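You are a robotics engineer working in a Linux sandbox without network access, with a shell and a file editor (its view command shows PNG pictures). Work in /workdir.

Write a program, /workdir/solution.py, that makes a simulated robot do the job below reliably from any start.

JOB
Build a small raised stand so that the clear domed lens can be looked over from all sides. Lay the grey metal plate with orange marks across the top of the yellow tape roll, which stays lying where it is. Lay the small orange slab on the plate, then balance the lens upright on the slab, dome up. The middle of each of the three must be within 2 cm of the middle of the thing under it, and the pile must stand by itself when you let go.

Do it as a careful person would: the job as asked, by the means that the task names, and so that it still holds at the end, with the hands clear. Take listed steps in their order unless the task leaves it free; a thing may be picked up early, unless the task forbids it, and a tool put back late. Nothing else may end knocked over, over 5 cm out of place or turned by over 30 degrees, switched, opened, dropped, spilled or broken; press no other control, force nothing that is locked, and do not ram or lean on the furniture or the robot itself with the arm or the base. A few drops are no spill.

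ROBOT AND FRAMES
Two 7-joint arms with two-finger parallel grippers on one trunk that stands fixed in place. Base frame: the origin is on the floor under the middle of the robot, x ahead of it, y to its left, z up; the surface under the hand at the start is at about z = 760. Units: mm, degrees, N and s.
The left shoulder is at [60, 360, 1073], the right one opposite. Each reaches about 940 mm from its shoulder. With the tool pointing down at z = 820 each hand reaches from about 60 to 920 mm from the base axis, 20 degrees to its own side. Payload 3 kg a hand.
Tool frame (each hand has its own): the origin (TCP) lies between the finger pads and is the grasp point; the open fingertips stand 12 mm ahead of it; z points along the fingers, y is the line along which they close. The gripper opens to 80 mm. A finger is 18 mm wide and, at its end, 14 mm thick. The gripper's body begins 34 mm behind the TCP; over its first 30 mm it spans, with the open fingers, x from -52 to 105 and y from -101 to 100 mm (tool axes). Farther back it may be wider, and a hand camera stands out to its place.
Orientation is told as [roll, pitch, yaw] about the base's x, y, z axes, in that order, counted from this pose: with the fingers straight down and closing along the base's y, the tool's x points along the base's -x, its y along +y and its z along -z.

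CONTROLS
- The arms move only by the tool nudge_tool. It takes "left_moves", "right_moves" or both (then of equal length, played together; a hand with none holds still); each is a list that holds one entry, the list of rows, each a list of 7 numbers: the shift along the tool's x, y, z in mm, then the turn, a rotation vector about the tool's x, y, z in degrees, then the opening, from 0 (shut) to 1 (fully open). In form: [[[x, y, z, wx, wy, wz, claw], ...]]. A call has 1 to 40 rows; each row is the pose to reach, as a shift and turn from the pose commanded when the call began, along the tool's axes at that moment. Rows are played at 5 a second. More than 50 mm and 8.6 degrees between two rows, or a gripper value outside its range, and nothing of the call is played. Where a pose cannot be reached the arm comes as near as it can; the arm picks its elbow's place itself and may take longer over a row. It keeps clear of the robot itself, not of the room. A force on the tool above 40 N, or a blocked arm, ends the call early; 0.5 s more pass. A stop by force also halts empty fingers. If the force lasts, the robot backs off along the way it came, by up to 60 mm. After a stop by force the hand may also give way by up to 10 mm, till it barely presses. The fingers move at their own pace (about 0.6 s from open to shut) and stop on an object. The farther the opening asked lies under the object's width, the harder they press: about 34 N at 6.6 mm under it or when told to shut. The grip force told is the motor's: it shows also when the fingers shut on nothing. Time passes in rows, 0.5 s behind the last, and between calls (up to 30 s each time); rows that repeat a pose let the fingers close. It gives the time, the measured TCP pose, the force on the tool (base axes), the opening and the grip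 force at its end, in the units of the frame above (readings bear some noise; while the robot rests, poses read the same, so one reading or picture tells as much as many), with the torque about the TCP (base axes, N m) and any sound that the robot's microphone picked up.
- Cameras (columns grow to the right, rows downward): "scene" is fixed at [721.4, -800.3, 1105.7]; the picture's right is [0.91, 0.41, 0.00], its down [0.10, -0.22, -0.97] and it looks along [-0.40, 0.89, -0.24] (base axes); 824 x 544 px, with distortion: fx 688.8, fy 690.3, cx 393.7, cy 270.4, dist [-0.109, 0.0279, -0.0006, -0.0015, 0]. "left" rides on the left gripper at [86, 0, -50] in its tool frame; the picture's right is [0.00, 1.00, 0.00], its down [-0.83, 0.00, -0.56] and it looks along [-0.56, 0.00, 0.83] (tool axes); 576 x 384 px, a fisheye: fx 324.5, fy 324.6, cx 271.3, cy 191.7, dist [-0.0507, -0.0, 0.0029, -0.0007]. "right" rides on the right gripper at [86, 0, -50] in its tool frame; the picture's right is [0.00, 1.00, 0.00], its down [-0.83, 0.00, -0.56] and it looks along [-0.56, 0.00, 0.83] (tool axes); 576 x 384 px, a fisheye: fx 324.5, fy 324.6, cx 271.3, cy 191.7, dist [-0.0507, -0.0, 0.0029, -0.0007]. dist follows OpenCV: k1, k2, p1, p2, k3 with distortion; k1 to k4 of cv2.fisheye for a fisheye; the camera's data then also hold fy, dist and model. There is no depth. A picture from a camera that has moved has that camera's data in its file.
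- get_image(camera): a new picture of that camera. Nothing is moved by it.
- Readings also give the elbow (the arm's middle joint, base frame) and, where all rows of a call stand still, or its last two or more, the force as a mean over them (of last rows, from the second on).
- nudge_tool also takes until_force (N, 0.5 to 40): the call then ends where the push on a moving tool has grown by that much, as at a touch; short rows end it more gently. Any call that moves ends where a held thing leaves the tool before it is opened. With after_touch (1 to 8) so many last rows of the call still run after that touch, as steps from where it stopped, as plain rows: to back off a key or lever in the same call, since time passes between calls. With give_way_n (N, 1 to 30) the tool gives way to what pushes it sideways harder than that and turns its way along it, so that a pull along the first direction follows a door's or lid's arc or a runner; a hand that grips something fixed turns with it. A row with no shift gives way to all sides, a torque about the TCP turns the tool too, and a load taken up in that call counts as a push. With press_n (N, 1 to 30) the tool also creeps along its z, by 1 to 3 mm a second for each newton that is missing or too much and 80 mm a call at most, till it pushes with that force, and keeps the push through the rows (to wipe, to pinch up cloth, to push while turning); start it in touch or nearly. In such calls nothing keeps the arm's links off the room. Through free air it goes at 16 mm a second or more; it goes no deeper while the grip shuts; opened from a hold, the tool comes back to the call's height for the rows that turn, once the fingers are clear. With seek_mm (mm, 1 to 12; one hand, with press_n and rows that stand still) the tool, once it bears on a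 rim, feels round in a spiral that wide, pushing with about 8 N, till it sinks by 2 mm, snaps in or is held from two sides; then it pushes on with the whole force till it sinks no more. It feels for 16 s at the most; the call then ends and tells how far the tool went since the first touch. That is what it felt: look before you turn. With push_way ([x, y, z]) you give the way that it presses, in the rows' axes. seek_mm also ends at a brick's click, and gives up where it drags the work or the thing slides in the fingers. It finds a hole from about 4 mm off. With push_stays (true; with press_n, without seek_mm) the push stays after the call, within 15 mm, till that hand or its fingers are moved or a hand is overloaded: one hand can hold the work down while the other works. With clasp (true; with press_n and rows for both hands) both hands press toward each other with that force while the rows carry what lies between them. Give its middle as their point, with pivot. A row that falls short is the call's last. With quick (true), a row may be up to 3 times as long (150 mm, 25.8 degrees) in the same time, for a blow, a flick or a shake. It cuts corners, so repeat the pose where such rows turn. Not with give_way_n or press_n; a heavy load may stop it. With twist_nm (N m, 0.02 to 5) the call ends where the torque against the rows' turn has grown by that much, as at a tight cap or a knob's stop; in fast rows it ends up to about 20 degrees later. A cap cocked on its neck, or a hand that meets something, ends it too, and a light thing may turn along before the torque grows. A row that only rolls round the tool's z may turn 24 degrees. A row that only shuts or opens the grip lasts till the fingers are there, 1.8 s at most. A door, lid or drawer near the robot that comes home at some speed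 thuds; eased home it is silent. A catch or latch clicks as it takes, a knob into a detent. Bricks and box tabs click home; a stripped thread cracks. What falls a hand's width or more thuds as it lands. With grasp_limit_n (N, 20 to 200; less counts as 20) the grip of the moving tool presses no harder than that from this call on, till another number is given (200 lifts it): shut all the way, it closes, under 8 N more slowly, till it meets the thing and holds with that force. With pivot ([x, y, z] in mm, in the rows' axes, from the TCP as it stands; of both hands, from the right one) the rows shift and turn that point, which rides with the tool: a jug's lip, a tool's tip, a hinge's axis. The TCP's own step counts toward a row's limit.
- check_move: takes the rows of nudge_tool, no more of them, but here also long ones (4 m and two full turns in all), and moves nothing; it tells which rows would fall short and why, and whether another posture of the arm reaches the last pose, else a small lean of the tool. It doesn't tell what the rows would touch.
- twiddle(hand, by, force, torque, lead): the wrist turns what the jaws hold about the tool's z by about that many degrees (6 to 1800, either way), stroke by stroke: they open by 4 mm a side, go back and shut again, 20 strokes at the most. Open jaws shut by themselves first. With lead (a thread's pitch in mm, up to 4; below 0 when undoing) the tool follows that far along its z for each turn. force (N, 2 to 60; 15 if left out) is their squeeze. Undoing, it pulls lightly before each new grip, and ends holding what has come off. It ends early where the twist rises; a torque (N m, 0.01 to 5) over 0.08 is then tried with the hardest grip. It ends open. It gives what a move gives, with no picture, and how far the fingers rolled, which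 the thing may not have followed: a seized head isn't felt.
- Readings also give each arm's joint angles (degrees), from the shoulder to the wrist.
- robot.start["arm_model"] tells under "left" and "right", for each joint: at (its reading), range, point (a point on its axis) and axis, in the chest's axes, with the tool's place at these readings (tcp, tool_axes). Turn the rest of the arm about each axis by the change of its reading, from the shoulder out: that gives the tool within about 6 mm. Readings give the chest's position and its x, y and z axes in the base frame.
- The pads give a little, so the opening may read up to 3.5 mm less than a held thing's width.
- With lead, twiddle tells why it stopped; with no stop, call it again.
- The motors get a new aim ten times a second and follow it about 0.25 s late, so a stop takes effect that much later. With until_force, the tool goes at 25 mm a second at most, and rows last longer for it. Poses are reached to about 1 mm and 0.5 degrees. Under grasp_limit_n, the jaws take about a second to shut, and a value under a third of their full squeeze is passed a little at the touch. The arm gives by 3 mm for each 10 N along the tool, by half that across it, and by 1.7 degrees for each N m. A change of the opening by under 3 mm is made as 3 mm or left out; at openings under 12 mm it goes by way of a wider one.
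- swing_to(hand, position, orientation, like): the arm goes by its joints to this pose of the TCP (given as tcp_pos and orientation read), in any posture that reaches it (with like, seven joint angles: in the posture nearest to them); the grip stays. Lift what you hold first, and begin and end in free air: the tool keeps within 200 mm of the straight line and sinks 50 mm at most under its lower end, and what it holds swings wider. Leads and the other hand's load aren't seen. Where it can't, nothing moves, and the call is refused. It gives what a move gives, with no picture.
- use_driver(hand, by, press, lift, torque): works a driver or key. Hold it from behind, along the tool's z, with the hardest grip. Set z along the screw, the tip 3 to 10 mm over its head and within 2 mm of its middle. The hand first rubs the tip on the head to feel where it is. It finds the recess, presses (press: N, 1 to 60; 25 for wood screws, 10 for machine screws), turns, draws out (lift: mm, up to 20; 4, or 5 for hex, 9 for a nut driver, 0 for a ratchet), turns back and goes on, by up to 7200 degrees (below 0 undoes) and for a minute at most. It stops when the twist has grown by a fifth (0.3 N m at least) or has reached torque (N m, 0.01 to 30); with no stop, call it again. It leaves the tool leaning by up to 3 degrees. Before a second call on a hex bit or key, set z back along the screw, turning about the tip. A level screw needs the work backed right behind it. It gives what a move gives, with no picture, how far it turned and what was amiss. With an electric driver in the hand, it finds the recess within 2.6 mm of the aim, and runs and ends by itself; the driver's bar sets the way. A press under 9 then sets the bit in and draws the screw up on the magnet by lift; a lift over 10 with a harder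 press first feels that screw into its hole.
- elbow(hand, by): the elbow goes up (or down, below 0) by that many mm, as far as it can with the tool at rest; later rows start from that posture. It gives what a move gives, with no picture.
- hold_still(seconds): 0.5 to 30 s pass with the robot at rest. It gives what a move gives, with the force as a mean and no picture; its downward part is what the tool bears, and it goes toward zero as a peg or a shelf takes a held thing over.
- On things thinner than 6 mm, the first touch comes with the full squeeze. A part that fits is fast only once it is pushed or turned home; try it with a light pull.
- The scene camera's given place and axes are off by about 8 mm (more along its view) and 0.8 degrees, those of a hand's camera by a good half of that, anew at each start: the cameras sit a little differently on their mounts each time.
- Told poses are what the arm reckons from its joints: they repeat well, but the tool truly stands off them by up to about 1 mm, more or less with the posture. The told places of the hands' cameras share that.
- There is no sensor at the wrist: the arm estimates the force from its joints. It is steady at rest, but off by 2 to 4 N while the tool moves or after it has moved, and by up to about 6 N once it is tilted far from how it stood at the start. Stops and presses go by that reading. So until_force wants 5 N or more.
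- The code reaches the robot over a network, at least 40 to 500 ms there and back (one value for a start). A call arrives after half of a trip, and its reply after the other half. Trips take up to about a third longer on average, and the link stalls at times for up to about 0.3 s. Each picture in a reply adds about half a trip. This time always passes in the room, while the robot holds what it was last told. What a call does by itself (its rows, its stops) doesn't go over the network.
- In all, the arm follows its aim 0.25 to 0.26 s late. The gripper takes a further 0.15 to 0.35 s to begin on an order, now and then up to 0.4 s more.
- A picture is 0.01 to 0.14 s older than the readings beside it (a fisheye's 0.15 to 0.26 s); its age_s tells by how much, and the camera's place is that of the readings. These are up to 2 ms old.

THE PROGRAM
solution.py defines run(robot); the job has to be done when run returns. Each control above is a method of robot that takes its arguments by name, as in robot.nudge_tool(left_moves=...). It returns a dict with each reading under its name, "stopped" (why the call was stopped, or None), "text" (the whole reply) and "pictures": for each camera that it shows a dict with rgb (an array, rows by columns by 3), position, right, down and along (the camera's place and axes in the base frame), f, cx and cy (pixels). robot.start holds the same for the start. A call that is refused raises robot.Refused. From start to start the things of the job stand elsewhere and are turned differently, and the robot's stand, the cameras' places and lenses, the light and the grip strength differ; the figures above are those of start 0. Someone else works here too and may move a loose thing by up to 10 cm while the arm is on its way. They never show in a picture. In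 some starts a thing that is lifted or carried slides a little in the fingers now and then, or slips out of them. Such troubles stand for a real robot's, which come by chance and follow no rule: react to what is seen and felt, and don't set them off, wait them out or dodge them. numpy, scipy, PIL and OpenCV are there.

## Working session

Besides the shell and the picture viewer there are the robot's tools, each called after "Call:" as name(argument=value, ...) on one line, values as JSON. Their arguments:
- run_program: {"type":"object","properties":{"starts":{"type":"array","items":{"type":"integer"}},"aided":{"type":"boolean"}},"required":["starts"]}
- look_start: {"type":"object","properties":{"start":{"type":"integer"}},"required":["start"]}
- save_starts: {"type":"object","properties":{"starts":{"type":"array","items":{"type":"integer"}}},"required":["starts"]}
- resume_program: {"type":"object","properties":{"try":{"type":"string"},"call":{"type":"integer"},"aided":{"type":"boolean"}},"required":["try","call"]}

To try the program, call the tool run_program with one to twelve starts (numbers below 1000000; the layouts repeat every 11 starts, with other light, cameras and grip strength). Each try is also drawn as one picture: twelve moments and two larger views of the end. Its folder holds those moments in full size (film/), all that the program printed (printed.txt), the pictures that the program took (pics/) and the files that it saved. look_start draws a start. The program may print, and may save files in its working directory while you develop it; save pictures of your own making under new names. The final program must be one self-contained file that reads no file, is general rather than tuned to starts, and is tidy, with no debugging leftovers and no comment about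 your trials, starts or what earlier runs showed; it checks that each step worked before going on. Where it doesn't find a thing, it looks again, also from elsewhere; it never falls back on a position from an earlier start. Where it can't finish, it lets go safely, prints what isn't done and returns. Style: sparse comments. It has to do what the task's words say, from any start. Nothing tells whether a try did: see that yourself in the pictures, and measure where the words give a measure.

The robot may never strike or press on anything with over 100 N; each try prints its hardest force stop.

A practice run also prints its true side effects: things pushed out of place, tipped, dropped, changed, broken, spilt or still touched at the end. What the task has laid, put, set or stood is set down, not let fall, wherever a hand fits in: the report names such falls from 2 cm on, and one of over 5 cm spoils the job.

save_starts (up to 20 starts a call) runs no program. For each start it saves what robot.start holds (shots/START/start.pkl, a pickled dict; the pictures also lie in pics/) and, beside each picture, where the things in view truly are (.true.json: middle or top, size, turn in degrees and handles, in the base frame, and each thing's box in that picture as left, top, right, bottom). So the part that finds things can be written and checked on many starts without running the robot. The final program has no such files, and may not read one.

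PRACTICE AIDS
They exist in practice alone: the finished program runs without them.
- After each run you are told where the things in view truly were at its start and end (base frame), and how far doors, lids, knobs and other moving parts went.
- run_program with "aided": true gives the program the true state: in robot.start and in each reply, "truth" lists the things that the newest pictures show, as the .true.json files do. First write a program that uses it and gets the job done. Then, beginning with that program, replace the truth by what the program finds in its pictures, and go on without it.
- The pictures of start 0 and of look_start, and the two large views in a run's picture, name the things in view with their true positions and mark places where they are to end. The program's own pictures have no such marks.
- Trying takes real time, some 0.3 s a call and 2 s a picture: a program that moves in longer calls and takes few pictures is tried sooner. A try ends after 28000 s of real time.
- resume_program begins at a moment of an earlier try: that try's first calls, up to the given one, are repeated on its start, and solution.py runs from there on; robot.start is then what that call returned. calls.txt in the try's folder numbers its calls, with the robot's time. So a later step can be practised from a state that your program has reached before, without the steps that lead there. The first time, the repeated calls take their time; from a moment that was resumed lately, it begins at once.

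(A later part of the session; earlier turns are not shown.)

```bash
cd /workdir; python3 -c "
import pickle,json,glob
for i in range(20):
    s=pickle.load(open(f'shots/{i}/start.pkl','rb'))
    print('==',i,s['left_tcp_pos'],s['left_orientation'],s['right_tcp_pos'],s['right_orientation'],s['chest position'], s['pictures']['scene']['position'], s['pictures']['scene']['along'])
    seen={}
    for c in ['scene','left','right']:
        t=json.load(open(f'shots/{i}/pics/000_{c}.true.json'))
        if isinstance(t,dict): t=t.get('things',t)
        for o in t:
            if 'neon' in o['name']: continue
            key=(o['name'],str(o.get('middle')))
            seen.setdefault(key,[o,[]])[1].append(c)
    for k,(o,cs) in sorted(seen.items()): print('   ',{a:b for a,b in o.items() if a!='box'},cs)
"
```

```text
== 0 [620.8, 209.9, 1014.3] [0.0, 0.0, 0.0] [453.2, -300.9, 1045.6] [0.0, 0.0, -0.1] [0.0, 0.1, 1073.2] [ 721.4 -800.3 1105.7] [-0.3952  0.8872 -0.238 ]
    {'name': 'cured test slab', 'centre': [424.0, -130.0, 768.0], 'size': [50.0, 36.0, 16.0], 'yaw': -102.0, 'tilt': 0, 'foot_top_z': [760.0, 776.0]} ['scene', 'left', 'right']
    {'name': 'solder fixture', 'centre': [300.0, -220.0, 766.0], 'size': [90.0, 60.0, 12.0], 'yaw': 180.0, 'tilt': 0, 'foot_top_z': [760.0, 772.0]} ['scene', 'left', 'right']
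    {'name': 'spot lens', 'centre': [466.0, 68.0, 770.0], 'size': [42.0, 42.0, 21.0], 'yaw': 22.0, 'tilt': 0, 'foot_top_z': [760.0, 781.0]} ['scene', 'left', 'right']
    {'name': 'tape roll', 'centre': [694.0, 58.0, 767.0], 'size': [80.0, 76.0, 14.0], 'yaw': 102.0, 'tilt': 0, 'foot_top_z': [760.0, 774.0]} ['scene', 'left', 'right']
    {'name': 'wiping cloth', 'centre': [486.0, 389.0, 761.0], 'corners': [[508.0, 263.0, 761.0], [606.0, 434.0, 761.0], [461.0, 520.0, 761.0], [363.0, 349.0, 761.0]], 'top_z': 762.0, 'own_corners': [[461.0, 520.0, 761.0], [363.0, 349.0, 761.0], [508.0, 263.0, 761.0], [606.0, 434.0, 761.0]], 'lies_open': 1.0} ['scene', 'scene', 'left', 'left', 'right', 'right']
== 1 [524.6, 113.5, 1009.1] [0.0, 0.0, 0.0] [459.1, -310.5, 1067.0] [0.0, 0.0, 0.0] [-0.2, 0.1, 1073.1] [1047.4 -493.2 1226.8] [-0.7538  0.4824 -0.4462]
    {'name': 'cured test slab', 'centre': [421.0, -34.0, 768.0], 'size': [50.0, 36.0, 16.0], 'yaw': -12.0, 'tilt': 0, 'foot_top_z': [760.0, 776.0]} ['scene', 'left', 'right']
    {'name': 'solder fixture', 'centre': [498.0, -366.0, 766.0], 'size': [90.0, 60.0, 12.0], 'yaw': -180.0, 'tilt': 0, 'foot_top_z': [760.0, 772.0]} ['scene', 'left', 'right']
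    {'name': 'spot lens', 'centre': [625.0, 40.0, 770.0], 'size': [42.0, 42.0, 21.0], 'yaw': -112.0, 'tilt': 0, 'foot_top_z': [760.0, 781.0]} ['scene', 'left', 'right']
    {'name': 'tape roll', 'centre': [571.0, -161.0, 767.0], 'size': [80.0, 76.0, 14.0], 'yaw': 127.0, 'tilt': 0, 'foot_top_z': [760.0, 774.0]} ['scene', 'left', 'right']
    {'name': 'wiping cloth', 'centre': [586.0, 339.0, 761.0], 'corners': [[608.0, 214.0, 761.0], [706.0, 384.0, 761.0], [560.0, 470.0, 761.0], [462.0, 299.0, 761.0]], 'top_z': 762.0, 'own_corners': [[560.0, 470.0, 761.0], [462.0, 299.0, 761.0], [608.0, 214.0, 761.0], [706.0, 384.0, 761.0]], 'lies_open': 1.0} ['scene', 'scene', 'left', 'left', 'right', 'right']
== 2 [622.7, 40.0, 981.9] [0.0, 0.0, -0.1] [465.7, -339.1, 1028.9] [0.0, 0.0, 0.0] [0.0, 0.0, 1073.1] [1105.5 -489.2 1166.7] [-0.8039  0.4855 -0.3436]
    {'name': 'cured test slab', 'centre': [393.0, -129.0, 768.0], 'size': [50.0, 36.0, 16.0], 'yaw': 112.0, 'tilt': 0, 'foot_top_z': [760.0, 776.0]} ['scene', 'left', 'right']
    {'name': 'solder fixture', 'centre': [396.0, -308.0, 766.0], 'size': [90.0, 60.0, 12.0], 'yaw': -180.0, 'tilt': 0, 'foot_top_z': [760.0, 772.0]} ['scene', 'left', 'right']
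    {'name': 'spot lens', 'centre': [470.0, -37.0, 770.0], 'size': [42.0, 42.0, 21.0], 'yaw': 2.0, 'tilt': 0, 'foot_top_z': [760.0, 781.0]} ['scene', 'left', 'right']
    {'name': 'tape roll', 'centre': [666.0, -44.0, 767.0], 'size': [80.0, 76.0, 14.0], 'yaw': 107.0, 'tilt': 0, 'foot_top_z': [760.0, 774.0]} ['scene', 'left', 'right']
    {'name': 'wiping cloth', 'centre': [644.0, -191.0, 763.0], 'corners': [[654.0, -305.0, 761.0], [747.0, -157.0, 761.0], [641.0, -75.0, 761.0], [536.0, -236.0, 761.0]], 'top_z': 777.0, 'own_corners': [[641.0, -75.0, 761.0], [536.0, -236.0, 761.0], [654.0, -305.0, 761.0], [747.0, -157.0, 761.0]], 'lies_open': 0.95} ['scene', 'scene', 'left', 'left', 'right', 'right']
== 3 [478.7, 76.7, 981.6] [0.0, 0.0, 0.0] [421.8, -349.8, 983.0] [0.0, 0.0, -0.1] [0.1, 0.0, 1073.0] [1009.2  -69.  1124.9] [-0.9328 -0.0857 -0.35  ]
    {'name': 'cured test slab', 'centre': [419.0, 12.0, 768.0], 'size': [50.0, 36.0, 16.0], 'yaw': 125.0, 'tilt': 0, 'foot_top_z': [760.0, 776.0]} ['scene', 'left', 'right']
    {'name': 'solder fixture', 'centre': [327.0, -170.0, 766.0], 'size': [90.0, 60.0, 12.0], 'yaw': -180.0, 'tilt': 0, 'foot_top_z': [760.0, 772.0]} ['scene', 'left', 'right']
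    {'name': 'spot lens', 'centre': [258.0, -45.0, 770.0], 'size': [42.0, 42.0, 21.0], 'yaw': 16.0, 'tilt': 0, 'foot_top_z': [760.0, 781.0]} ['scene', 'left', 'right']
    {'name': 'tape roll', 'centre': [500.0, -112.0, 767.0], 'size': [80.0, 76.0, 14.0], 'yaw': 75.0, 'tilt': 0, 'foot_top_z': [760.0, 774.0]} ['scene', 'left', 'right']
    {'name': 'wiping cloth', 'centre': [594.0, -191.0, 763.0], 'corners': [[604.0, -305.0, 761.0], [697.0, -157.0, 761.0], [591.0, -75.0, 761.0], [486.0, -236.0, 761.0]], 'top_z': 777.0, 'own_corners': [[591.0, -75.0, 761.0], [486.0, -236.0, 761.0], [604.0, -305.0, 761.0], [697.0, -157.0, 761.0]], 'lies_open': 0.95} ['scene', 'scene', 'left', 'left', 'right', 'right']
== 4 [656.6, 165.5, 977.8] [0.0, 0.0, 0.0] [467.2, -313.5, 986.4] [0.0, 0.0, 0.0] [-0.0, 0.1, 1072.9] [1276.7 -251.4 1110.4] [-0.9247  0.2426 -0.2933]
    {'name': 'cured test slab', 'centre': [482.0, -135.0, 768.0], 'size': [50.0, 36.0, 16.0], 'yaw': -51.0, 'tilt': 0, 'foot_top_z': [760.0, 776.0]} ['scene', 'left', 'right']
    {'name': 'solder fixture', 'centre': [452.0, -228.0, 766.0], 'size': [90.0, 60.0, 12.0], 'yaw': -180.0, 'tilt': 0, 'foot_top_z': [760.0, 772.0]} ['scene', 'left', 'right']
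    {'name': 'spot lens', 'centre': [437.0, 71.0, 770.0], 'size': [42.0, 42.0, 21.0], 'yaw': 155.0, 'tilt': 0, 'foot_top_z': [760.0, 781.0]} ['scene', 'left', 'right']
    {'name': 'tape roll', 'centre': [761.0, 41.0, 767.0], 'size': [80.0, 76.0, 14.0], 'yaw': 15.0, 'tilt': 0, 'foot_top_z': [760.0, 774.0]} ['scene', 'left', 'right']
    {'name': 'wiping cloth', 'centre': [586.0, 389.0, 761.0], 'corners': [[608.0, 264.0, 761.0], [706.0, 434.0, 761.0], [560.0, 520.0, 761.0], [462.0, 349.0, 761.0]], 'top_z': 762.0, 'own_corners': [[560.0, 520.0, 761.0], [462.0, 349.0, 761.0], [608.0, 264.0, 761.0], [706.0, 434.0, 761.0]], 'lies_open': 1.0} ['scene', 'scene', 'left', 'left', 'right', 'right']
== 5 [566.2, 195.6, 1007.2] [0.0, 0.0, 0.1] [548.3, -355.3, 987.0] [0.0, 0.0, 0.0] [-0.2, -0.2, 1073.0] [1132.4  -30.5 1237.9] [-0.877  -0.0571 -0.477 ]
    {'name': 'cured test slab', 'centre': [360.0, -258.0, 768.0], 'size': [50.0, 36.0, 16.0], 'yaw': 90.0, 'tilt': 0, 'foot_top_z': [760.0, 776.0]} ['scene', 'left', 'right']
    {'name': 'solder fixture', 'centre': [328.0, -103.0, 766.0], 'size': [90.0, 60.0, 12.0], 'yaw': 180.0, 'tilt': 0, 'foot_top_z': [760.0, 772.0]} ['scene', 'left', 'right']
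    {'name': 'spot lens', 'centre': [322.0, 36.0, 770.0], 'size': [42.0, 42.0, 21.0], 'yaw': -61.0, 'tilt': 0, 'foot_top_z': [760.0, 781.0]} ['scene', 'left', 'right']
    {'name': 'tape roll', 'centre': [615.0, 61.0, 767.0], 'size': [80.0, 76.0, 14.0], 'yaw': 127.0, 'tilt': 0, 'foot_top_z': [760.0, 774.0]} ['scene', 'left', 'right']
    {'name': 'wiping cloth', 'centre': [594.0, -141.0, 763.0], 'corners': [[604.0, -255.0, 761.0], [697.0, -107.0, 761.0], [591.0, -26.0, 761.0], [486.0, -186.0, 761.0]], 'top_z': 777.0, 'own_corners': [[591.0, -26.0, 761.0], [486.0, -186.0, 761.0], [604.0, -255.0, 761.0], [697.0, -107.0, 761.0]], 'lies_open': 0.95} ['scene', 'scene', 'left', 'left', 'right', 'right']
== 6 [535.6, 118.4, 1033.8] [0.0, 0.1, 0.0] [476.4, -418.3, 960.3] [0.0, -0.1, 0.1] [0.1, 0.0, 1073.1] [1008.8 -470.7 1150.4] [-0.832   0.4641 -0.3038]
    {'name': 'cured test slab', 'centre': [390.0, -106.0, 768.0], 'size': [50.0, 36.0, 16.0], 'yaw': -180.0, 'tilt': 0, 'foot_top_z': [760.0, 776.0]} ['scene', 'left', 'right']
    {'name': 'solder fixture', 'centre': [299.0, -114.0, 766.0], 'size': [90.0, 60.0, 12.0], 'yaw': -180.0, 'tilt': 0, 'foot_top_z': [760.0, 772.0]} ['scene', 'left', 'right']
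    {'name': 'spot lens', 'centre': [288.0, 64.0, 770.0], 'size': [42.0, 42.0, 21.0], 'yaw': 80.0, 'tilt': 0, 'foot_top_z': [760.0, 781.0]} ['scene', 'left', 'right']
    {'name': 'tape roll', 'centre': [412.0, -196.0, 767.0], 'size': [80.0, 76.0, 14.0], 'yaw': 57.0, 'tilt': 0, 'foot_top_z': [760.0, 774.0]} ['scene', 'left', 'right']
    {'name': 'wiping cloth', 'centre': [594.0, -191.0, 763.0], 'corners': [[604.0, -305.0, 761.0], [697.0, -157.0, 761.0], [591.0, -75.0, 761.0], [486.0, -236.0, 761.0]], 'top_z': 777.0, 'own_corners': [[591.0, -75.0, 761.0], [486.0, -236.0, 761.0], [604.0, -305.0, 761.0], [697.0, -157.0, 761.0]], 'lies_open': 0.95} ['scene', 'scene', 'left', 'left', 'right', 'right']
== 7 [621.1, 240.9, 1012.2] [0.0, -0.1, 0.1] [605.2, -222.3, 1029.1] [0.0, -0.1, -0.1] [0.0, -0.1, 1073.1] [1127.6  -95.1 1199.8] [-0.8932  0.1576 -0.4212]
    {'name': 'cured test slab', 'centre': [369.0, 16.0, 768.0], 'size': [50.0, 36.0, 16.0], 'yaw': -156.0, 'tilt': 0, 'foot_top_z': [760.0, 776.0]} ['scene', 'left', 'right']
    {'name': 'solder fixture', 'centre': [314.0, -82.0, 766.0], 'size': [90.0, 60.0, 12.0], 'yaw': -180.0, 'tilt': 0, 'foot_top_z': [760.0, 772.0]} ['scene', 'left', 'right']
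    {'name': 'spot lens', 'centre': [300.0, 303.0, 770.0], 'size': [42.0, 42.0, 21.0], 'yaw': 76.0, 'tilt': 0, 'foot_top_z': [760.0, 781.0]} ['scene', 'left', 'right']
    {'name': 'tape roll', 'centre': [562.0, -223.0, 768.0], 'size': [80.0, 76.0, 14.0], 'yaw': -110.0, 'tilt': 1, 'foot_top_z': [760.0, 776.0]} ['scene', 'left', 'right']
    {'name': 'wiping cloth', 'centre': [644.0, -141.0, 763.0], 'corners': [[654.0, -255.0, 761.0], [747.0, -107.0, 761.0], [641.0, -25.0, 761.0], [537.0, -187.0, 761.0]], 'top_z': 777.0, 'own_corners': [[641.0, -25.0, 761.0], [537.0, -187.0, 761.0], [654.0, -255.0, 761.0], [747.0, -107.0, 761.0]], 'lies_open': 0.95} ['scene', 'scene', 'left', 'left', 'right', 'right']
== 8 [512.3, 346.3, 1035.2] [0.0, 0.0, -0.1] [502.9, -159.7, 1019.0] [0.0, 0.0, -0.1] [0.1, 0.1, 1072.9] [1351.6   57.7 1346. ] [-0.9144  0.0382 -0.403 ]
    {'name': 'cured test slab', 'centre': [424.0, 128.0, 768.0], 'size': [50.0, 36.0, 16.0], 'yaw': 40.0, 'tilt': 0, 'foot_top_z': [760.0, 776.0]} ['scene', 'left', 'right']
    {'name': 'solder fixture', 'centre': [307.0, 86.0, 766.0], 'size': [90.0, 60.0, 12.0], 'yaw': 180.0, 'tilt': 0, 'foot_top_z': [760.0, 772.0]} ['scene', 'left', 'right']
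    {'name': 'spot lens', 'centre': [305.0, -6.0, 770.0], 'size': [42.0, 42.0, 21.0], 'yaw': 177.0, 'tilt': 0, 'foot_top_z': [760.0, 781.0]} ['scene', 'left', 'right']
    {'name': 'tape roll', 'centre': [445.0, 13.0, 767.0], 'size': [80.0, 76.0, 14.0], 'yaw': -76.0, 'tilt': 0, 'foot_top_z': [760.0, 774.0]} ['scene', 'left', 'right']
    {'name': 'wiping cloth', 'centre': [594.0, -91.0, 763.0], 'corners': [[604.0, -205.0, 761.0], [697.0, -57.0, 761.0], [591.0, 24.0, 761.0], [486.0, -136.0, 761.0]], 'top_z': 777.0, 'own_corners': [[591.0, 24.0, 761.0], [486.0, -136.0, 761.0], [604.0, -205.0, 761.0], [697.0, -57.0, 761.0]], 'lies_open': 0.95} ['scene', 'scene', 'left', 'left', 'right', 'right']
== 9 [482.2, -53.0, 1021.5] [0.0, 0.0, 0.0] [467.1, -451.1, 1047.2] [0.0, 0.0, 0.0] [0.1, -0.1, 1073.0] [ 812.2 -790.4 1029.8] [-0.5537  0.8061 -0.2088]
    {'name': 'cured test slab', 'centre': [311.0, -179.0, 768.0], 'size': [50.0, 36.0, 16.0], 'yaw': -131.0, 'tilt': 0, 'foot_top_z': [760.0, 776.0]} ['scene', 'left', 'right']
    {'name': 'solder fixture', 'centre': [510.0, -425.0, 766.0], 'size': [90.0, 60.0, 12.0], 'yaw': -180.0, 'tilt': 0, 'foot_top_z': [760.0, 772.0]} ['scene', 'left', 'right']
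    {'name': 'spot lens', 'centre': [473.0, -31.0, 770.0], 'size': [42.0, 42.0, 21.0], 'yaw': 141.0, 'tilt': 0, 'foot_top_z': [760.0, 781.0]} ['scene', 'left', 'right']
    {'name': 'tape roll', 'centre': [565.0, -284.0, 768.0], 'size': [80.0, 76.0, 14.0], 'yaw': -103.0, 'tilt': 1, 'foot_top_z': [760.0, 776.0]} ['scene', 'left', 'right']
    {'name': 'wiping cloth', 'centre': [644.0, -191.0, 763.0], 'corners': [[654.0, -305.0, 761.0], [747.0, -157.0, 761.0], [641.0, -75.0, 761.0], [536.0, -236.0, 761.0]], 'top_z': 777.0, 'own_corners': [[641.0, -75.0, 761.0], [536.0, -236.0, 761.0], [654.0, -305.0, 761.0], [747.0, -157.0, 761.0]], 'lies_open': 0.95} ['scene', 'left', 'right']
== 10 [603.6, 181.0, 1025.0] [-0.1, -0.1, 0.1] [659.2, -230.5, 1016.6] [0.0, 0.0, -0.1] [0.0, 0.1, 1073.0] [ 334.2  718.2 1232.7] [ 0.0637 -0.9132 -0.4024]
    {'name': 'cured test slab', 'centre': [564.0, 95.0, 768.0], 'size': [50.0, 36.0, 16.0], 'yaw': 6.0, 'tilt': 0, 'foot_top_z': [760.0, 776.0]} ['scene', 'left', 'right']
    {'name': 'plunger can dish', 'centre': [986.0, -426.0, 942.0], 'handles': [[986.0, -426.0, 948.0]], 'moves': 'slides', 'axis': [0.0, 0.0, -1.0], 'now': -0.0, 'shut_open': [0.0, 14.0]} ['scene', 'left', 'right']
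    {'name': 'solder fixture', 'centre': [333.0, -127.0, 766.0], 'size': [90.0, 60.0, 12.0], 'yaw': 180.0, 'tilt': 0, 'foot_top_z': [760.0, 772.0]} ['scene', 'left', 'right']
    {'name': 'spot lens', 'centre': [362.0, 34.0, 770.0], 'size': [42.0, 42.0, 21.0], 'yaw': 177.0, 'tilt': 0, 'foot_top_z': [760.0, 781.0]} ['scene', 'left', 'right']
    {'name': 'tape roll', 'centre': [569.0, -25.0, 767.0], 'size': [80.0, 76.0, 14.0], 'yaw': -79.0, 'tilt': 0, 'foot_top_z': [760.0, 774.0]} ['scene', 'left', 'right']
    {'name': 'wiping cloth', 'centre': [644.0, -141.0, 763.0], 'corners': [[654.0, -255.0, 761.0], [747.0, -107.0, 761.0], [641.0, -26.0, 761.0], [536.0, -186.0, 761.0]], 'top_z': 777.0, 'own_corners': [[641.0, -26.0, 761.0], [536.0, -186.0, 761.0], [654.0, -255.0, 761.0], [747.0, -107.0, 761.0]], 'lies_open': 0.95} ['scene', 'scene', 'left', 'left', 'right', 'right']
== 11 [568.2, 106.5, 972.7] [0.0, 0.0, 0.0] [445.8, -264.5, 1053.0] [0.0, 0.0, 0.0] [0.0, 0.1, 1072.9] [  959.7 -1126.1  1125. ] [-0.4537  0.8743 -0.1727]
    {'name': 'cured test slab', 'centre': [424.0, -130.0, 768.0], 'size': [50.0, 36.0, 16.0], 'yaw': -102.0, 'tilt': 0, 'foot_top_z': [760.0, 776.0]} ['scene', 'left', 'right']
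    {'name': 'solder fixture', 'centre': [300.0, -220.0, 766.0], 'size': [90.0, 60.0, 12.0], 'yaw': 180.0, 'tilt': 0, 'foot_top_z': [760.0, 772.0]} ['scene', 'left', 'right']
    {'name': 'spot lens', 'centre': [466.0, 68.0, 770.0], 'size': [42.0, 42.0, 21.0], 'yaw': 22.0, 'tilt': 0, 'foot_top_z': [760.0, 781.0]} ['scene', 'left', 'right']
    {'name': 'tape roll', 'centre': [694.0, 58.0, 767.0], 'size': [80.0, 76.0, 14.0], 'yaw': 102.0, 'tilt': 0, 'foot_top_z': [760.0, 774.0]} ['scene', 'left', 'right']
    {'name': 'wiping cloth', 'centre': [594.0, -141.0, 763.0], 'corners': [[604.0, -255.0, 761.0], [697.0, -107.0, 761.0], [591.0, -26.0, 761.0], [486.0, -186.0, 761.0]], 'top_z': 777.0, 'own_corners': [[591.0, -26.0, 761.0], [486.0, -186.0, 761.0], [604.0, -255.0, 761.0], [697.0, -107.0, 761.0]], 'lies_open': 0.95} ['scene', 'scene', 'left', 'left', 'right', 'right']
== 12 [504.3, 99.0, 968.4] [0.0, 0.0, 0.0] [518.9, -359.8, 990.5] [0.0, 0.0, 0.0] [-0.0, -0.1, 1072.8] [  -85.4 -1062.9  1380.4] [ 0.4657  0.7743 -0.4284]
    {'name': 'cured test slab', 'centre': [421.0, -34.0, 768.0], 'size': [50.0, 36.0, 16.0], 'yaw': -12.0, 'tilt': 0, 'foot_top_z': [760.0, 776.0]} ['scene', 'left', 'right']
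    {'name': 'solder fixture', 'centre': [498.0, -366.0, 766.0], 'size': [90.0, 60.0, 12.0], 'yaw': -180.0, 'tilt': 0, 'foot_top_z': [760.0, 772.0]} ['scene', 'left', 'right']
    {'name': 'spot lens', 'centre': [625.0, 40.0, 770.0], 'size': [42.0, 42.0, 21.0], 'yaw': -112.0, 'tilt': 0, 'foot_top_z': [760.0, 781.0]} ['scene', 'left', 'right']
    {'name': 'tape roll', 'centre': [571.0, -161.0, 767.0], 'size': [80.0, 76.0, 14.0], 'yaw': 127.0, 'tilt': 0, 'foot_top_z': [760.0, 774.0]} ['scene', 'left', 'right']
    {'name': 'wiping cloth', 'centre': [586.0, 339.0, 761.0], 'corners': [[608.0, 214.0, 761.0], [706.0, 384.0, 761.0], [560.0, 470.0, 761.0], [462.0, 299.0, 761.0]], 'top_z': 762.0, 'own_corners': [[560.0, 470.0, 761.0], [462.0, 299.0, 761.0], [608.0, 214.0, 761.0], [706.0, 384.0, 761.0]], 'lies_open': 1.0} ['scene', 'scene', 'left', 'left', 'right', 'right']
== 13 [479.7, 70.6, 1010.9] [0.0, 0.0, 0.0] [445.4, -329.7, 984.4] [0.0, -0.1, -0.1] [0.1, 0.0, 1073.3] [ 300.3 -860.3 1190.9] [ 0.0948  0.9134 -0.3959]
    {'name': 'cured test slab', 'centre': [393.0, -129.0, 768.0], 'size': [50.0, 36.0, 16.0], 'yaw': 111.0, 'tilt': 0, 'foot_top_z': [760.0, 776.0]} ['scene', 'left', 'right']
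    {'name': 'solder fixture', 'centre': [396.0, -308.0, 766.0], 'size': [90.0, 60.0, 12.0], 'yaw': 180.0, 'tilt': 0, 'foot_top_z': [760.0, 772.0]} ['scene', 'left', 'right']
    {'name': 'spot lens', 'centre': [470.0, -37.0, 770.0], 'size': [42.0, 42.0, 21.0], 'yaw': 2.0, 'tilt': 0, 'foot_top_z': [760.0, 781.0]} ['scene', 'left', 'right']
    {'name': 'tape roll', 'centre': [666.0, -44.0, 767.0], 'size': [80.0, 76.0, 14.0], 'yaw': 107.0, 'tilt': 0, 'foot_top_z': [760.0, 774.0]} ['scene', 'left', 'right']
    {'name': 'wiping cloth', 'centre': [644.0, -191.0, 763.0], 'corners': [[654.0, -305.0, 761.0], [747.0, -157.0, 761.0], [641.0, -76.0, 761.0], [536.0, -236.0, 761.0]], 'top_z': 777.0, 'own_corners': [[641.0, -76.0, 761.0], [536.0, -236.0, 761.0], [654.0, -305.0, 761.0], [747.0, -157.0, 761.0]], 'lies_open': 0.95} ['scene', 'scene', 'left', 'left', 'right', 'right']
== 14 [544.2, 96.6, 976.3] [0.0, 0.0, 0.2] [535.7, -400.7, 1045.0] [0.0, 0.0, 0.0] [-0.0, 0.1, 1073.1] [ 235.2 -944.1 1116.2] [ 0.1554  0.9591 -0.2367]
    {'name': 'cured test slab', 'centre': [419.0, 12.0, 768.0], 'size': [50.0, 36.0, 16.0], 'yaw': 125.0, 'tilt': 0, 'foot_top_z': [760.0, 776.0]} ['scene', 'left', 'right']
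    {'name': 'solder fixture', 'centre': [327.0, -170.0, 766.0], 'size': [90.0, 60.0, 12.0], 'yaw': -180.0, 'tilt': 0, 'foot_top_z': [760.0, 772.0]} ['scene', 'left', 'right']
    {'name': 'spot lens', 'centre': [258.0, -45.0, 770.0], 'size': [42.0, 42.0, 21.0], 'yaw': 16.0, 'tilt': 0, 'foot_top_z': [760.0, 781.0]} ['scene', 'left', 'right']
    {'name': 'tape roll', 'centre': [500.0, -112.0, 767.0], 'size': [80.0, 76.0, 14.0], 'yaw': 75.0, 'tilt': 0, 'foot_top_z': [760.0, 774.0]} ['scene', 'left', 'right']
    {'name': 'wiping cloth', 'centre': [486.0, 339.0, 761.0], 'corners': [[508.0, 214.0, 761.0], [606.0, 384.0, 761.0], [460.0, 470.0, 761.0], [362.0, 299.0, 761.0]], 'top_z': 762.0, 'own_corners': [[460.0, 470.0, 761.0], [362.0, 299.0, 761.0], [508.0, 214.0, 761.0], [606.0, 384.0, 761.0]], 'lies_open': 1.0} ['scene', 'scene', 'left', 'left', 'right', 'right']
== 15 [549.7, 128.1, 985.9] [0.0, 0.1, -0.1] [504.7, -291.2, 980.6] [0.0, 0.0, 0.1] [-0.1, 0.1, 1073.2] [ 704.3 -808.4 1248. ] [-0.2705  0.8651 -0.4223]
    {'name': 'cured test slab', 'centre': [482.0, -135.0, 768.0], 'size': [50.0, 36.0, 16.0], 'yaw': -51.0, 'tilt': 0, 'foot_top_z': [760.0, 776.0]} ['scene', 'left', 'right']
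    {'name': 'solder fixture', 'centre': [452.0, -228.0, 766.0], 'size': [90.0, 60.0, 12.0], 'yaw': 180.0, 'tilt': 0, 'foot_top_z': [760.0, 772.0]} ['scene', 'left', 'right']
    {'name': 'spot lens', 'centre': [437.0, 71.0, 770.0], 'size': [42.0, 42.0, 21.0], 'yaw': 155.0, 'tilt': 0, 'foot_top_z': [760.0, 781.0]} ['scene', 'left', 'right']
    {'name': 'tape roll', 'centre': [761.0, 41.0, 767.0], 'size': [80.0, 76.0, 14.0], 'yaw': 15.0, 'tilt': 0, 'foot_top_z': [760.0, 774.0]} ['scene', 'left', 'right']
    {'name': 'wiping cloth', 'centre': [694.0, -141.0, 763.0], 'corners': [[704.0, -255.0, 761.0], [797.0, -107.0, 761.0], [691.0, -26.0, 761.0], [586.0, -186.0, 761.0]], 'top_z': 777.0, 'own_corners': [[691.0, -26.0, 761.0], [586.0, -186.0, 761.0], [704.0, -255.0, 761.0], [797.0, -107.0, 761.0]], 'lies_open': 0.95} ['scene', 'scene', 'left', 'left', 'right', 'right']
== 16 [631.9, 144.5, 1007.7] [0.0, 0.0, 0.0] [452.6, -276.7, 990.1] [0.0, -0.1, -0.1] [-0.0, 0.0, 1072.9] [ 210.8  704.7 1136.4] [ 0.2053 -0.9375 -0.281 ]
    {'name': 'cured test slab', 'centre': [360.0, -258.0, 768.0], 'size': [50.0, 36.0, 16.0], 'yaw': 90.0, 'tilt': 0, 'foot_top_z': [760.0, 776.0]} ['scene', 'left', 'right']
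    {'name': 'solder fixture', 'centre': [328.0, -103.0, 766.0], 'size': [90.0, 60.0, 12.0], 'yaw': -180.0, 'tilt': 0, 'foot_top_z': [760.0, 772.0]} ['scene', 'left', 'right']
    {'name': 'spot lens', 'centre': [322.0, 36.0, 770.0], 'size': [42.0, 42.0, 21.0], 'yaw': -61.0, 'tilt': 0, 'foot_top_z': [760.0, 781.0]} ['scene', 'left', 'right']
    {'name': 'tape roll', 'centre': [615.0, 61.0, 767.0], 'size': [80.0, 76.0, 14.0], 'yaw': 127.0, 'tilt': 0, 'foot_top_z': [760.0, 774.0]} ['scene', 'left', 'right']
    {'name': 'wiping cloth', 'centre': [594.0, -141.0, 763.0], 'corners': [[604.0, -255.0, 761.0], [697.0, -107.0, 761.0], [591.0, -25.0, 761.0], [486.0, -186.0, 761.0]], 'top_z': 777.0, 'own_corners': [[591.0, -25.0, 761.0], [486.0, -186.0, 761.0], [604.0, -255.0, 761.0], [697.0, -107.0, 761.0]], 'lies_open': 0.95} ['scene', 'scene', 'left', 'left', 'right', 'right']
== 17 [687.0, 122.6, 1035.4] [0.0, 0.0, 0.0] [410.3, -346.0, 1039.7] [-0.1, 0.0, 0.0] [-0.0, -0.0, 1072.9] [1155.2 -207.9 1227.8] [-0.9106  0.1934 -0.3653]
    {'name': 'cured test slab', 'centre': [390.0, -106.0, 768.0], 'size': [50.0, 36.0, 16.0], 'yaw': -180.0, 'tilt': 0, 'foot_top_z': [760.0, 776.0]} ['scene', 'left', 'right']
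    {'name': 'solder fixture', 'centre': [299.0, -114.0, 766.0], 'size': [90.0, 60.0, 12.0], 'yaw': -180.0, 'tilt': 0, 'foot_top_z': [760.0, 772.0]} ['scene', 'left', 'right']
    {'name': 'spot lens', 'centre': [288.0, 64.0, 770.0], 'size': [42.0, 42.0, 21.0], 'yaw': 80.0, 'tilt': 0, 'foot_top_z': [760.0, 781.0]} ['scene', 'left', 'right']
    {'name': 'tape roll', 'centre': [412.0, -196.0, 767.0], 'size': [80.0, 76.0, 14.0], 'yaw': 57.0, 'tilt': 0, 'foot_top_z': [760.0, 774.0]} ['scene', 'left', 'right']
    {'name': 'wiping cloth', 'centre': [594.0, -191.0, 763.0], 'corners': [[604.0, -305.0, 761.0], [697.0, -157.0, 761.0], [591.0, -75.0, 761.0], [486.0, -236.0, 761.0]], 'top_z': 777.0, 'own_corners': [[591.0, -75.0, 761.0], [486.0, -236.0, 761.0], [604.0, -305.0, 761.0], [697.0, -157.0, 761.0]], 'lies_open': 0.95} ['scene', 'scene', 'left', 'left', 'right', 'right']
== 18 [508.4, 253.0, 986.7] [0.0, 0.0, 0.0] [504.8, -172.0, 1012.4] [0.0, -0.1, 0.0] [0.1, 0.0, 1073.0] [ 849.  -629.3 1044.7] [-0.6035  0.7658 -0.2222]
    {'name': 'cured test slab', 'centre': [369.0, 16.0, 768.0], 'size': [50.0, 36.0, 16.0], 'yaw': -156.0, 'tilt': 0, 'foot_top_z': [760.0, 776.0]} ['scene', 'left', 'right']
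    {'name': 'solder fixture', 'centre': [314.0, -82.0, 766.0], 'size': [90.0, 60.0, 12.0], 'yaw': 180.0, 'tilt': 0, 'foot_top_z': [760.0, 772.0]} ['scene', 'left', 'right']
    {'name': 'spot lens', 'centre': [300.0, 303.0, 770.0], 'size': [42.0, 42.0, 21.0], 'yaw': 76.0, 'tilt': 0, 'foot_top_z': [760.0, 781.0]} ['scene', 'left', 'right']
    {'name': 'tape roll', 'centre': [562.0, -223.0, 768.0], 'size': [80.0, 76.0, 14.0], 'yaw': -110.0, 'tilt': 1, 'foot_top_z': [760.0, 776.0]} ['scene', 'left', 'right']
    {'name': 'wiping cloth', 'centre': [536.0, 389.0, 761.0], 'corners': [[558.0, 263.0, 761.0], [656.0, 434.0, 761.0], [511.0, 520.0, 761.0], [413.0, 349.0, 761.0]], 'top_z': 762.0, 'own_corners': [[511.0, 520.0, 761.0], [413.0, 349.0, 761.0], [558.0, 263.0, 761.0], [656.0, 434.0, 761.0]], 'lies_open': 1.0} ['scene', 'scene', 'left', 'left', 'right', 'right']
== 19 [453.1, 256.0, 962.0] [0.0, 0.0, 0.1] [590.6, -113.6, 1061.5] [0.0, 0.0, 0.0] [-0.0, 0.0, 1073.0] [1054.7  182.5 1208.3] [-0.8936 -0.2116 -0.3959]
    {'name': 'cured test slab', 'centre': [424.0, 128.0, 768.0], 'size': [50.0, 36.0, 16.0], 'yaw': 40.0, 'tilt': 0, 'foot_top_z': [760.0, 776.0]} ['scene', 'left', 'right']
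    {'name': 'solder fixture', 'centre': [307.0, 86.0, 766.0], 'size': [90.0, 60.0, 12.0], 'yaw': -180.0, 'tilt': 0, 'foot_top_z': [760.0, 772.0]} ['scene', 'left', 'right']
    {'name': 'spot lens', 'centre': [305.0, -6.0, 770.0], 'size': [42.0, 42.0, 21.0], 'yaw': 177.0, 'tilt': 0, 'foot_top_z': [760.0, 781.0]} ['scene', 'left', 'right']
    {'name': 'tape roll', 'centre': [445.0, 13.0, 767.0], 'size': [80.0, 76.0, 14.0], 'yaw': -76.0, 'tilt': 0, 'foot_top_z': [760.0, 774.0]} ['scene', 'left', 'right']
    {'name': 'wiping cloth', 'centre': [486.0, 439.0, 761.0], 'corners': [[508.0, 314.0, 761.0], [606.0, 484.0, 761.0], [460.0, 570.0, 761.0], [362.0, 399.0, 761.0]], 'top_z': 762.0, 'own_corners': [[460.0, 570.0, 761.0], [362.0, 399.0, 761.0], [508.0, 314.0, 761.0], [606.0, 484.0, 761.0]], 'lies_open': 1.0} ['scene', 'scene', 'left', 'left', 'right', 'right']
```

```bash
cd /workdir; mkdir -p dev view; cat > dev/montage0.py <<'E'
import pickle, numpy as np, cv2
for g in range(5):
    rows=[]
    for i in range(g*4,g*4+4):
        s=pickle.load(open(f'shots/{i}/start.pkl','rb'))
        p=s['pictures']
        a=cv2.resize(p['scene']['rgb'],(582,384),interpolation=cv2.INTER_AREA)
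        r=np.hstack([a,p['right']['rgb'],p['left']['rgb']]).copy()
        cv2.putText(r,str(i),(5,25),0,1,(255,0,0),2)
        rows.append(r)
    cv2.imwrite(f'view/m{g}.png',np.vstack(rows)[...,::-1])
E
python3 dev/montage0.py; python3 -c "
import pickle
for i in range(20):
    s=pickle.load(open(f'shots/{i}/start.pkl','rb'))
    for c in ['scene','right','left']:
        p=s['pictures'][c]; print(i,c,p['rgb'].shape,p['f'],p.get('fy'),p['cx'],p['cy'],p.get('dist'),p.get('model'), p['along'] if c!='scene' else '', p['position']-s[c+'_tcp_pos'] if c!='scene' else '')
"
```

```text
0 scene (544, 824, 3) 688.8 690.3 393.7 270.4 [-0.109   0.0279 -0.0006 -0.0015  0.    ] radial  
0 right (384, 576, 3) 324.5 324.6 271.3 191.7 [-0.0507 -0.      0.0029 -0.0007] fisheye [ 0.5626 -0.0013 -0.8268] [-86.    0.2  50.5]
0 left (384, 576, 3) 324.5 324.6 271.3 191.7 [-0.0507 -0.      0.0029 -0.0007] fisheye [ 5.627e-01 -4.000e-04 -8.267e-01] [-85.9   0.3  51.3]
1 scene (544, 824, 3) 688.8 690.3 393.7 270.4 [-0.109   0.0279 -0.0006 -0.0015  0.    ] radial  
1 right (384, 576, 3) 324.5 324.6 271.3 191.7 [-0.0507 -0.      0.0029 -0.0007] fisheye [ 5.624e-01  6.000e-04 -8.269e-01] [-86.2   0.1  50.3]
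1 left (384, 576, 3) 324.5 324.6 271.3 191.7 [-0.0507 -0.      0.0029 -0.0007] fisheye [ 5.624e-01  6.000e-04 -8.268e-01] [-86.    0.5  51. ]
2 scene (544, 824, 3) 688.8 690.3 393.7 270.4 [-0.109   0.0279 -0.0006 -0.0015  0.    ] radial  
2 right (384, 576, 3) 324.5 324.6 271.3 191.7 [-0.0507 -0.      0.0029 -0.0007] fisheye [ 5.631e-01 -2.000e-04 -8.264e-01] [-86.1  -0.2  50.6]
2 left (384, 576, 3) 324.5 324.6 271.3 191.7 [-0.0507 -0.      0.0029 -0.0007] fisheye [ 0.563  -0.0016 -0.8265] [-86.4  -0.2  51.2]
3 scene (544, 824, 3) 673.8 675.2 393.7 270.4 [-0.109   0.0279 -0.0006 -0.0015  0.    ] radial  
3 right (384, 576, 3) 324.5 324.6 271.3 191.7 [-0.0507 -0.      0.0029 -0.0007] fisheye [ 5.615e-01 -3.000e-04 -8.276e-01] [-86.1   0.   50.6]
3 left (384, 576, 3) 324.5 324.6 271.3 191.7 [-0.0507 -0.      0.0029 -0.0007] fisheye [ 5.619e-01  1.000e-04 -8.272e-01] [-86.8   0.4  51.3]
4 scene (544, 824, 3) 688.8 690.3 393.7 270.4 [-0.109   0.0279 -0.0006 -0.0015  0.    ] radial  
4 right (384, 576, 3) 324.5 324.6 271.3 191.7 [-0.0507 -0.      0.0029 -0.0007] fisheye [ 5.608e-01 -2.000e-04 -8.279e-01] [-86.    0.   50.5]
4 left (384, 576, 3) 324.5 324.6 271.3 191.7 [-0.0507 -0.      0.0029 -0.0007] fisheye [ 5.614e-01  1.000e-04 -8.275e-01] [-86.1   0.6  51.4]
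5 scene (544, 824, 3) 663.9 665.4 393.7 270.4 [-0.109   0.0279 -0.0006 -0.0015  0.    ] radial  
5 right (384, 576, 3) 324.5 324.6 271.3 191.7 [-0.0507 -0.      0.0029 -0.0007] fisheye [ 0.5613 -0.0009 -0.8276] [-86.1   0.1  50.7]
5 left (384, 576, 3) 324.5 324.6 271.3 191.7 [-0.0507 -0.      0.0029 -0.0007] fisheye [ 5.617e-01  6.000e-04 -8.273e-01] [-86.5   0.1  51.3]
6 scene (544, 824, 3) 688.8 690.3 393.7 270.4 [-0.109   0.0279 -0.0006 -0.0015  0.    ] radial  
6 right (384, 576, 3) 324.5 324.6 271.3 191.7 [-0.0507 -0.      0.0029 -0.0007] fisheye [ 0.5646  0.003  -0.8254] [-86.6  -0.3  50.3]
6 left (384, 576, 3) 324.5 324.6 271.3 191.7 [-0.0507 -0.      0.0029 -0.0007] fisheye [ 0.5611  0.0026 -0.8278] [-86.5  -0.2  51.6]
7 scene (544, 824, 3) 688.8 690.3 393.7 270.4 [-0.109   0.0279 -0.0006 -0.0015  0.    ] radial  
7 right (384, 576, 3) 324.5 324.6 271.3 191.7 [-0.0507 -0.      0.0029 -0.0007] fisheye [ 0.5642  0.     -0.8257] [-86.2   0.4  50.7]
7 left (384, 576, 3) 324.5 324.6 271.3 191.7 [-0.0507 -0.      0.0029 -0.0007] fisheye [ 0.5649  0.0009 -0.8252] [-86.9   0.2  51.4]
8 scene (544, 824, 3) 688.8 690.3 393.7 270.4 [-0.109   0.0279 -0.0006 -0.0015  0.    ] radial  
8 right (384, 576, 3) 324.5 324.6 271.3 191.7 [-0.0507 -0.      0.0029 -0.0007] fisheye [ 5.623e-01 -7.000e-04 -8.268e-01] [-86.4   0.3  50.5]
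8 left (384, 576, 3) 324.5 324.6 271.3 191.7 [-0.0507 -0.      0.0029 -0.0007] fisheye [ 5.622e-01 -7.000e-04 -8.270e-01] [-85.9   0.1  50.4]
9 scene (544, 824, 3) 685.3 686.8 393.7 270.4 [-0.109   0.0279 -0.0006 -0.0015  0.    ] radial  
9 right (384, 576, 3) 324.5 324.6 271.3 191.7 [-0.0507 -0.      0.0029 -0.0007] fisheye [ 0.5624  0.001  -0.8269] [-85.9  -0.1  50.7]
9 left (384, 576, 3) 324.5 324.6 271.3 191.7 [-0.0507 -0.      0.0029 -0.0007] fisheye [ 5.633e-01  4.000e-04 -8.263e-01] [-85.6   0.3  51.2]
10 scene (544, 824, 3) 688.8 690.3 393.7 270.4 [-0.109   0.0279 -0.0006 -0.0015  0.    ] radial  
10 right (384, 576, 3) 324.5 324.6 271.3 191.7 [-0.0507 -0.      0.0029 -0.0007] fisheye [ 5.623e-01 -7.000e-04 -8.270e-01] [-86.1   0.5  50.7]
10 left (384, 576, 3) 324.5 324.6 271.3 191.7 [-0.0507 -0.      0.0029 -0.0007] fisheye [ 5.633e-01 -5.000e-04 -8.263e-01] [-86.9   0.   50.9]
11 scene (544, 824, 3) 688.8 690.3 393.7 270.4 [-0.109   0.0279 -0.0006 -0.0015  0.    ] radial  
11 right (384, 576, 3) 324.5 324.6 271.3 191.7 [-0.0507 -0.      0.0029 -0.0007] fisheye [ 0.5622 -0.0012 -0.827 ] [-86.1  -0.3  50.4]
11 left (384, 576, 3) 324.5 324.6 271.3 191.7 [-0.0507 -0.      0.0029 -0.0007] fisheye [ 0.5624 -0.001  -0.8268] [-85.5   0.1  51.3]
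12 scene (544, 824, 3) 688.8 690.3 393.7 270.4 [-0.109   0.0279 -0.0006 -0.0015  0.    ] radial  
12 right (384, 576, 3) 324.5 324.6 271.3 191.7 [-0.0507 -0.      0.0029 -0.0007] fisheye [ 5.624e-01  1.000e-04 -8.269e-01] [-86.2   0.   50.5]
12 left (384, 576, 3) 324.5 324.6 271.3 191.7 [-0.0507 -0.      0.0029 -0.0007] fisheye [ 5.626e-01 -1.000e-04 -8.268e-01] [-85.9  -0.2  51.2]
13 scene (544, 824, 3) 688.8 690.3 393.7 270.4 [-0.109   0.0279 -0.0006 -0.0015  0.    ] radial  
13 right (384, 576, 3) 324.5 324.6 271.3 191.7 [-0.0507 -0.      0.0029 -0.0007] fisheye [ 5.641e-01 -7.000e-04 -8.257e-01] [-85.6   0.4  50.2]
13 left (384, 576, 3) 324.5 324.6 271.3 191.7 [-0.0507 -0.      0.0029 -0.0007] fisheye [ 5.624e-01 -1.000e-04 -8.269e-01] [-85.7   1.   51.7]
14 scene (544, 824, 3) 688.8 690.3 393.7 270.4 [-0.109   0.0279 -0.0006 -0.0015  0.    ] radial  
14 right (384, 576, 3) 324.5 324.6 271.3 191.7 [-0.0507 -0.      0.0029 -0.0007] fisheye [ 0.5623  0.0019 -0.827 ] [-86.2  -0.1  50.5]
14 left (384, 576, 3) 324.5 324.6 271.3 191.7 [-0.0507 -0.      0.0029 -0.0007] fisheye [ 0.5616  0.0028 -0.8274] [-85.6  -0.1  51.3]
15 scene (544, 824, 3) 688.8 690.3 393.7 270.4 [-0.109   0.0279 -0.0006 -0.0015  0.    ] radial  
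15 right (384, 576, 3) 324.5 324.6 271.3 191.7 [-0.0507 -0.      0.0029 -0.0007] fisheye [ 5.617e-01 -3.000e-04 -8.274e-01] [-86.1  -0.3  50.5]
15 left (384, 576, 3) 324.5 324.6 271.3 191.7 [-0.0507 -0.      0.0029 -0.0007] fisheye [ 0.5601 -0.001  -0.8284] [-86.4  -0.4  51.4]
16 scene (544, 824, 3) 687.2 688.7 393.7 270.4 [-0.109   0.0279 -0.0006 -0.0015  0.    ] radial  
16 right (384, 576, 3) 324.5 324.6 271.3 191.7 [-0.0507 -0.      0.0029 -0.0007] fisheye [ 0.5632 -0.0013 -0.8263] [-86.    0.2  50.7]
16 left (384, 576, 3) 324.5 324.6 271.3 191.7 [-0.0507 -0.      0.0029 -0.0007] fisheye [ 5.623e-01 -8.000e-04 -8.269e-01] [-86.5   0.2  51.6]
17 scene (544, 824, 3) 688.8 690.3 393.7 270.4 [-0.109   0.0279 -0.0006 -0.0015  0.    ] radial  
17 right (384, 576, 3) 324.5 324.6 271.3 191.7 [-0.0507 -0.      0.0029 -0.0007] fisheye [ 5.617e-01 -2.000e-04 -8.274e-01] [-86.1   0.3  50.6]
17 left (384, 576, 3) 324.5 324.6 271.3 191.7 [-0.0507 -0.      0.0029 -0.0007] fisheye [ 5.619e-01  7.000e-04 -8.272e-01] [-86.8  -0.1  51.4]
18 scene (544, 824, 3) 688.8 690.3 393.7 270.4 [-0.109   0.0279 -0.0006 -0.0015  0.    ] radial  
18 right (384, 576, 3) 324.5 324.6 271.3 191.7 [-0.0507 -0.      0.0029 -0.0007] fisheye [ 0.5633  0.001  -0.8262] [-86.5   0.1  50.7]
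18 left (384, 576, 3) 324.5 324.6 271.3 191.7 [-0.0507 -0.      0.0029 -0.0007] fisheye [ 5.631e-01  2.000e-04 -8.264e-01] [-86.2  -0.5  51.4]
19 scene (544, 824, 3) 688.8 690.3 393.7 270.4 [-0.109   0.0279 -0.0006 -0.0015  0.    ] radial  
19 right (384, 576, 3) 324.5 324.6 271.3 191.7 [-0.0507 -0.      0.0029 -0.0007] fisheye [ 0.5629 -0.0009 -0.8265] [-86.3   0.   50.6]
19 left (384, 576, 3) 324.5 324.6 271.3 191.7 [-0.0507 -0.      0.0029 -0.0007] fisheye [ 5.626e-01  2.000e-04 -8.267e-01] [-86.9  -0.3  51.4]
```

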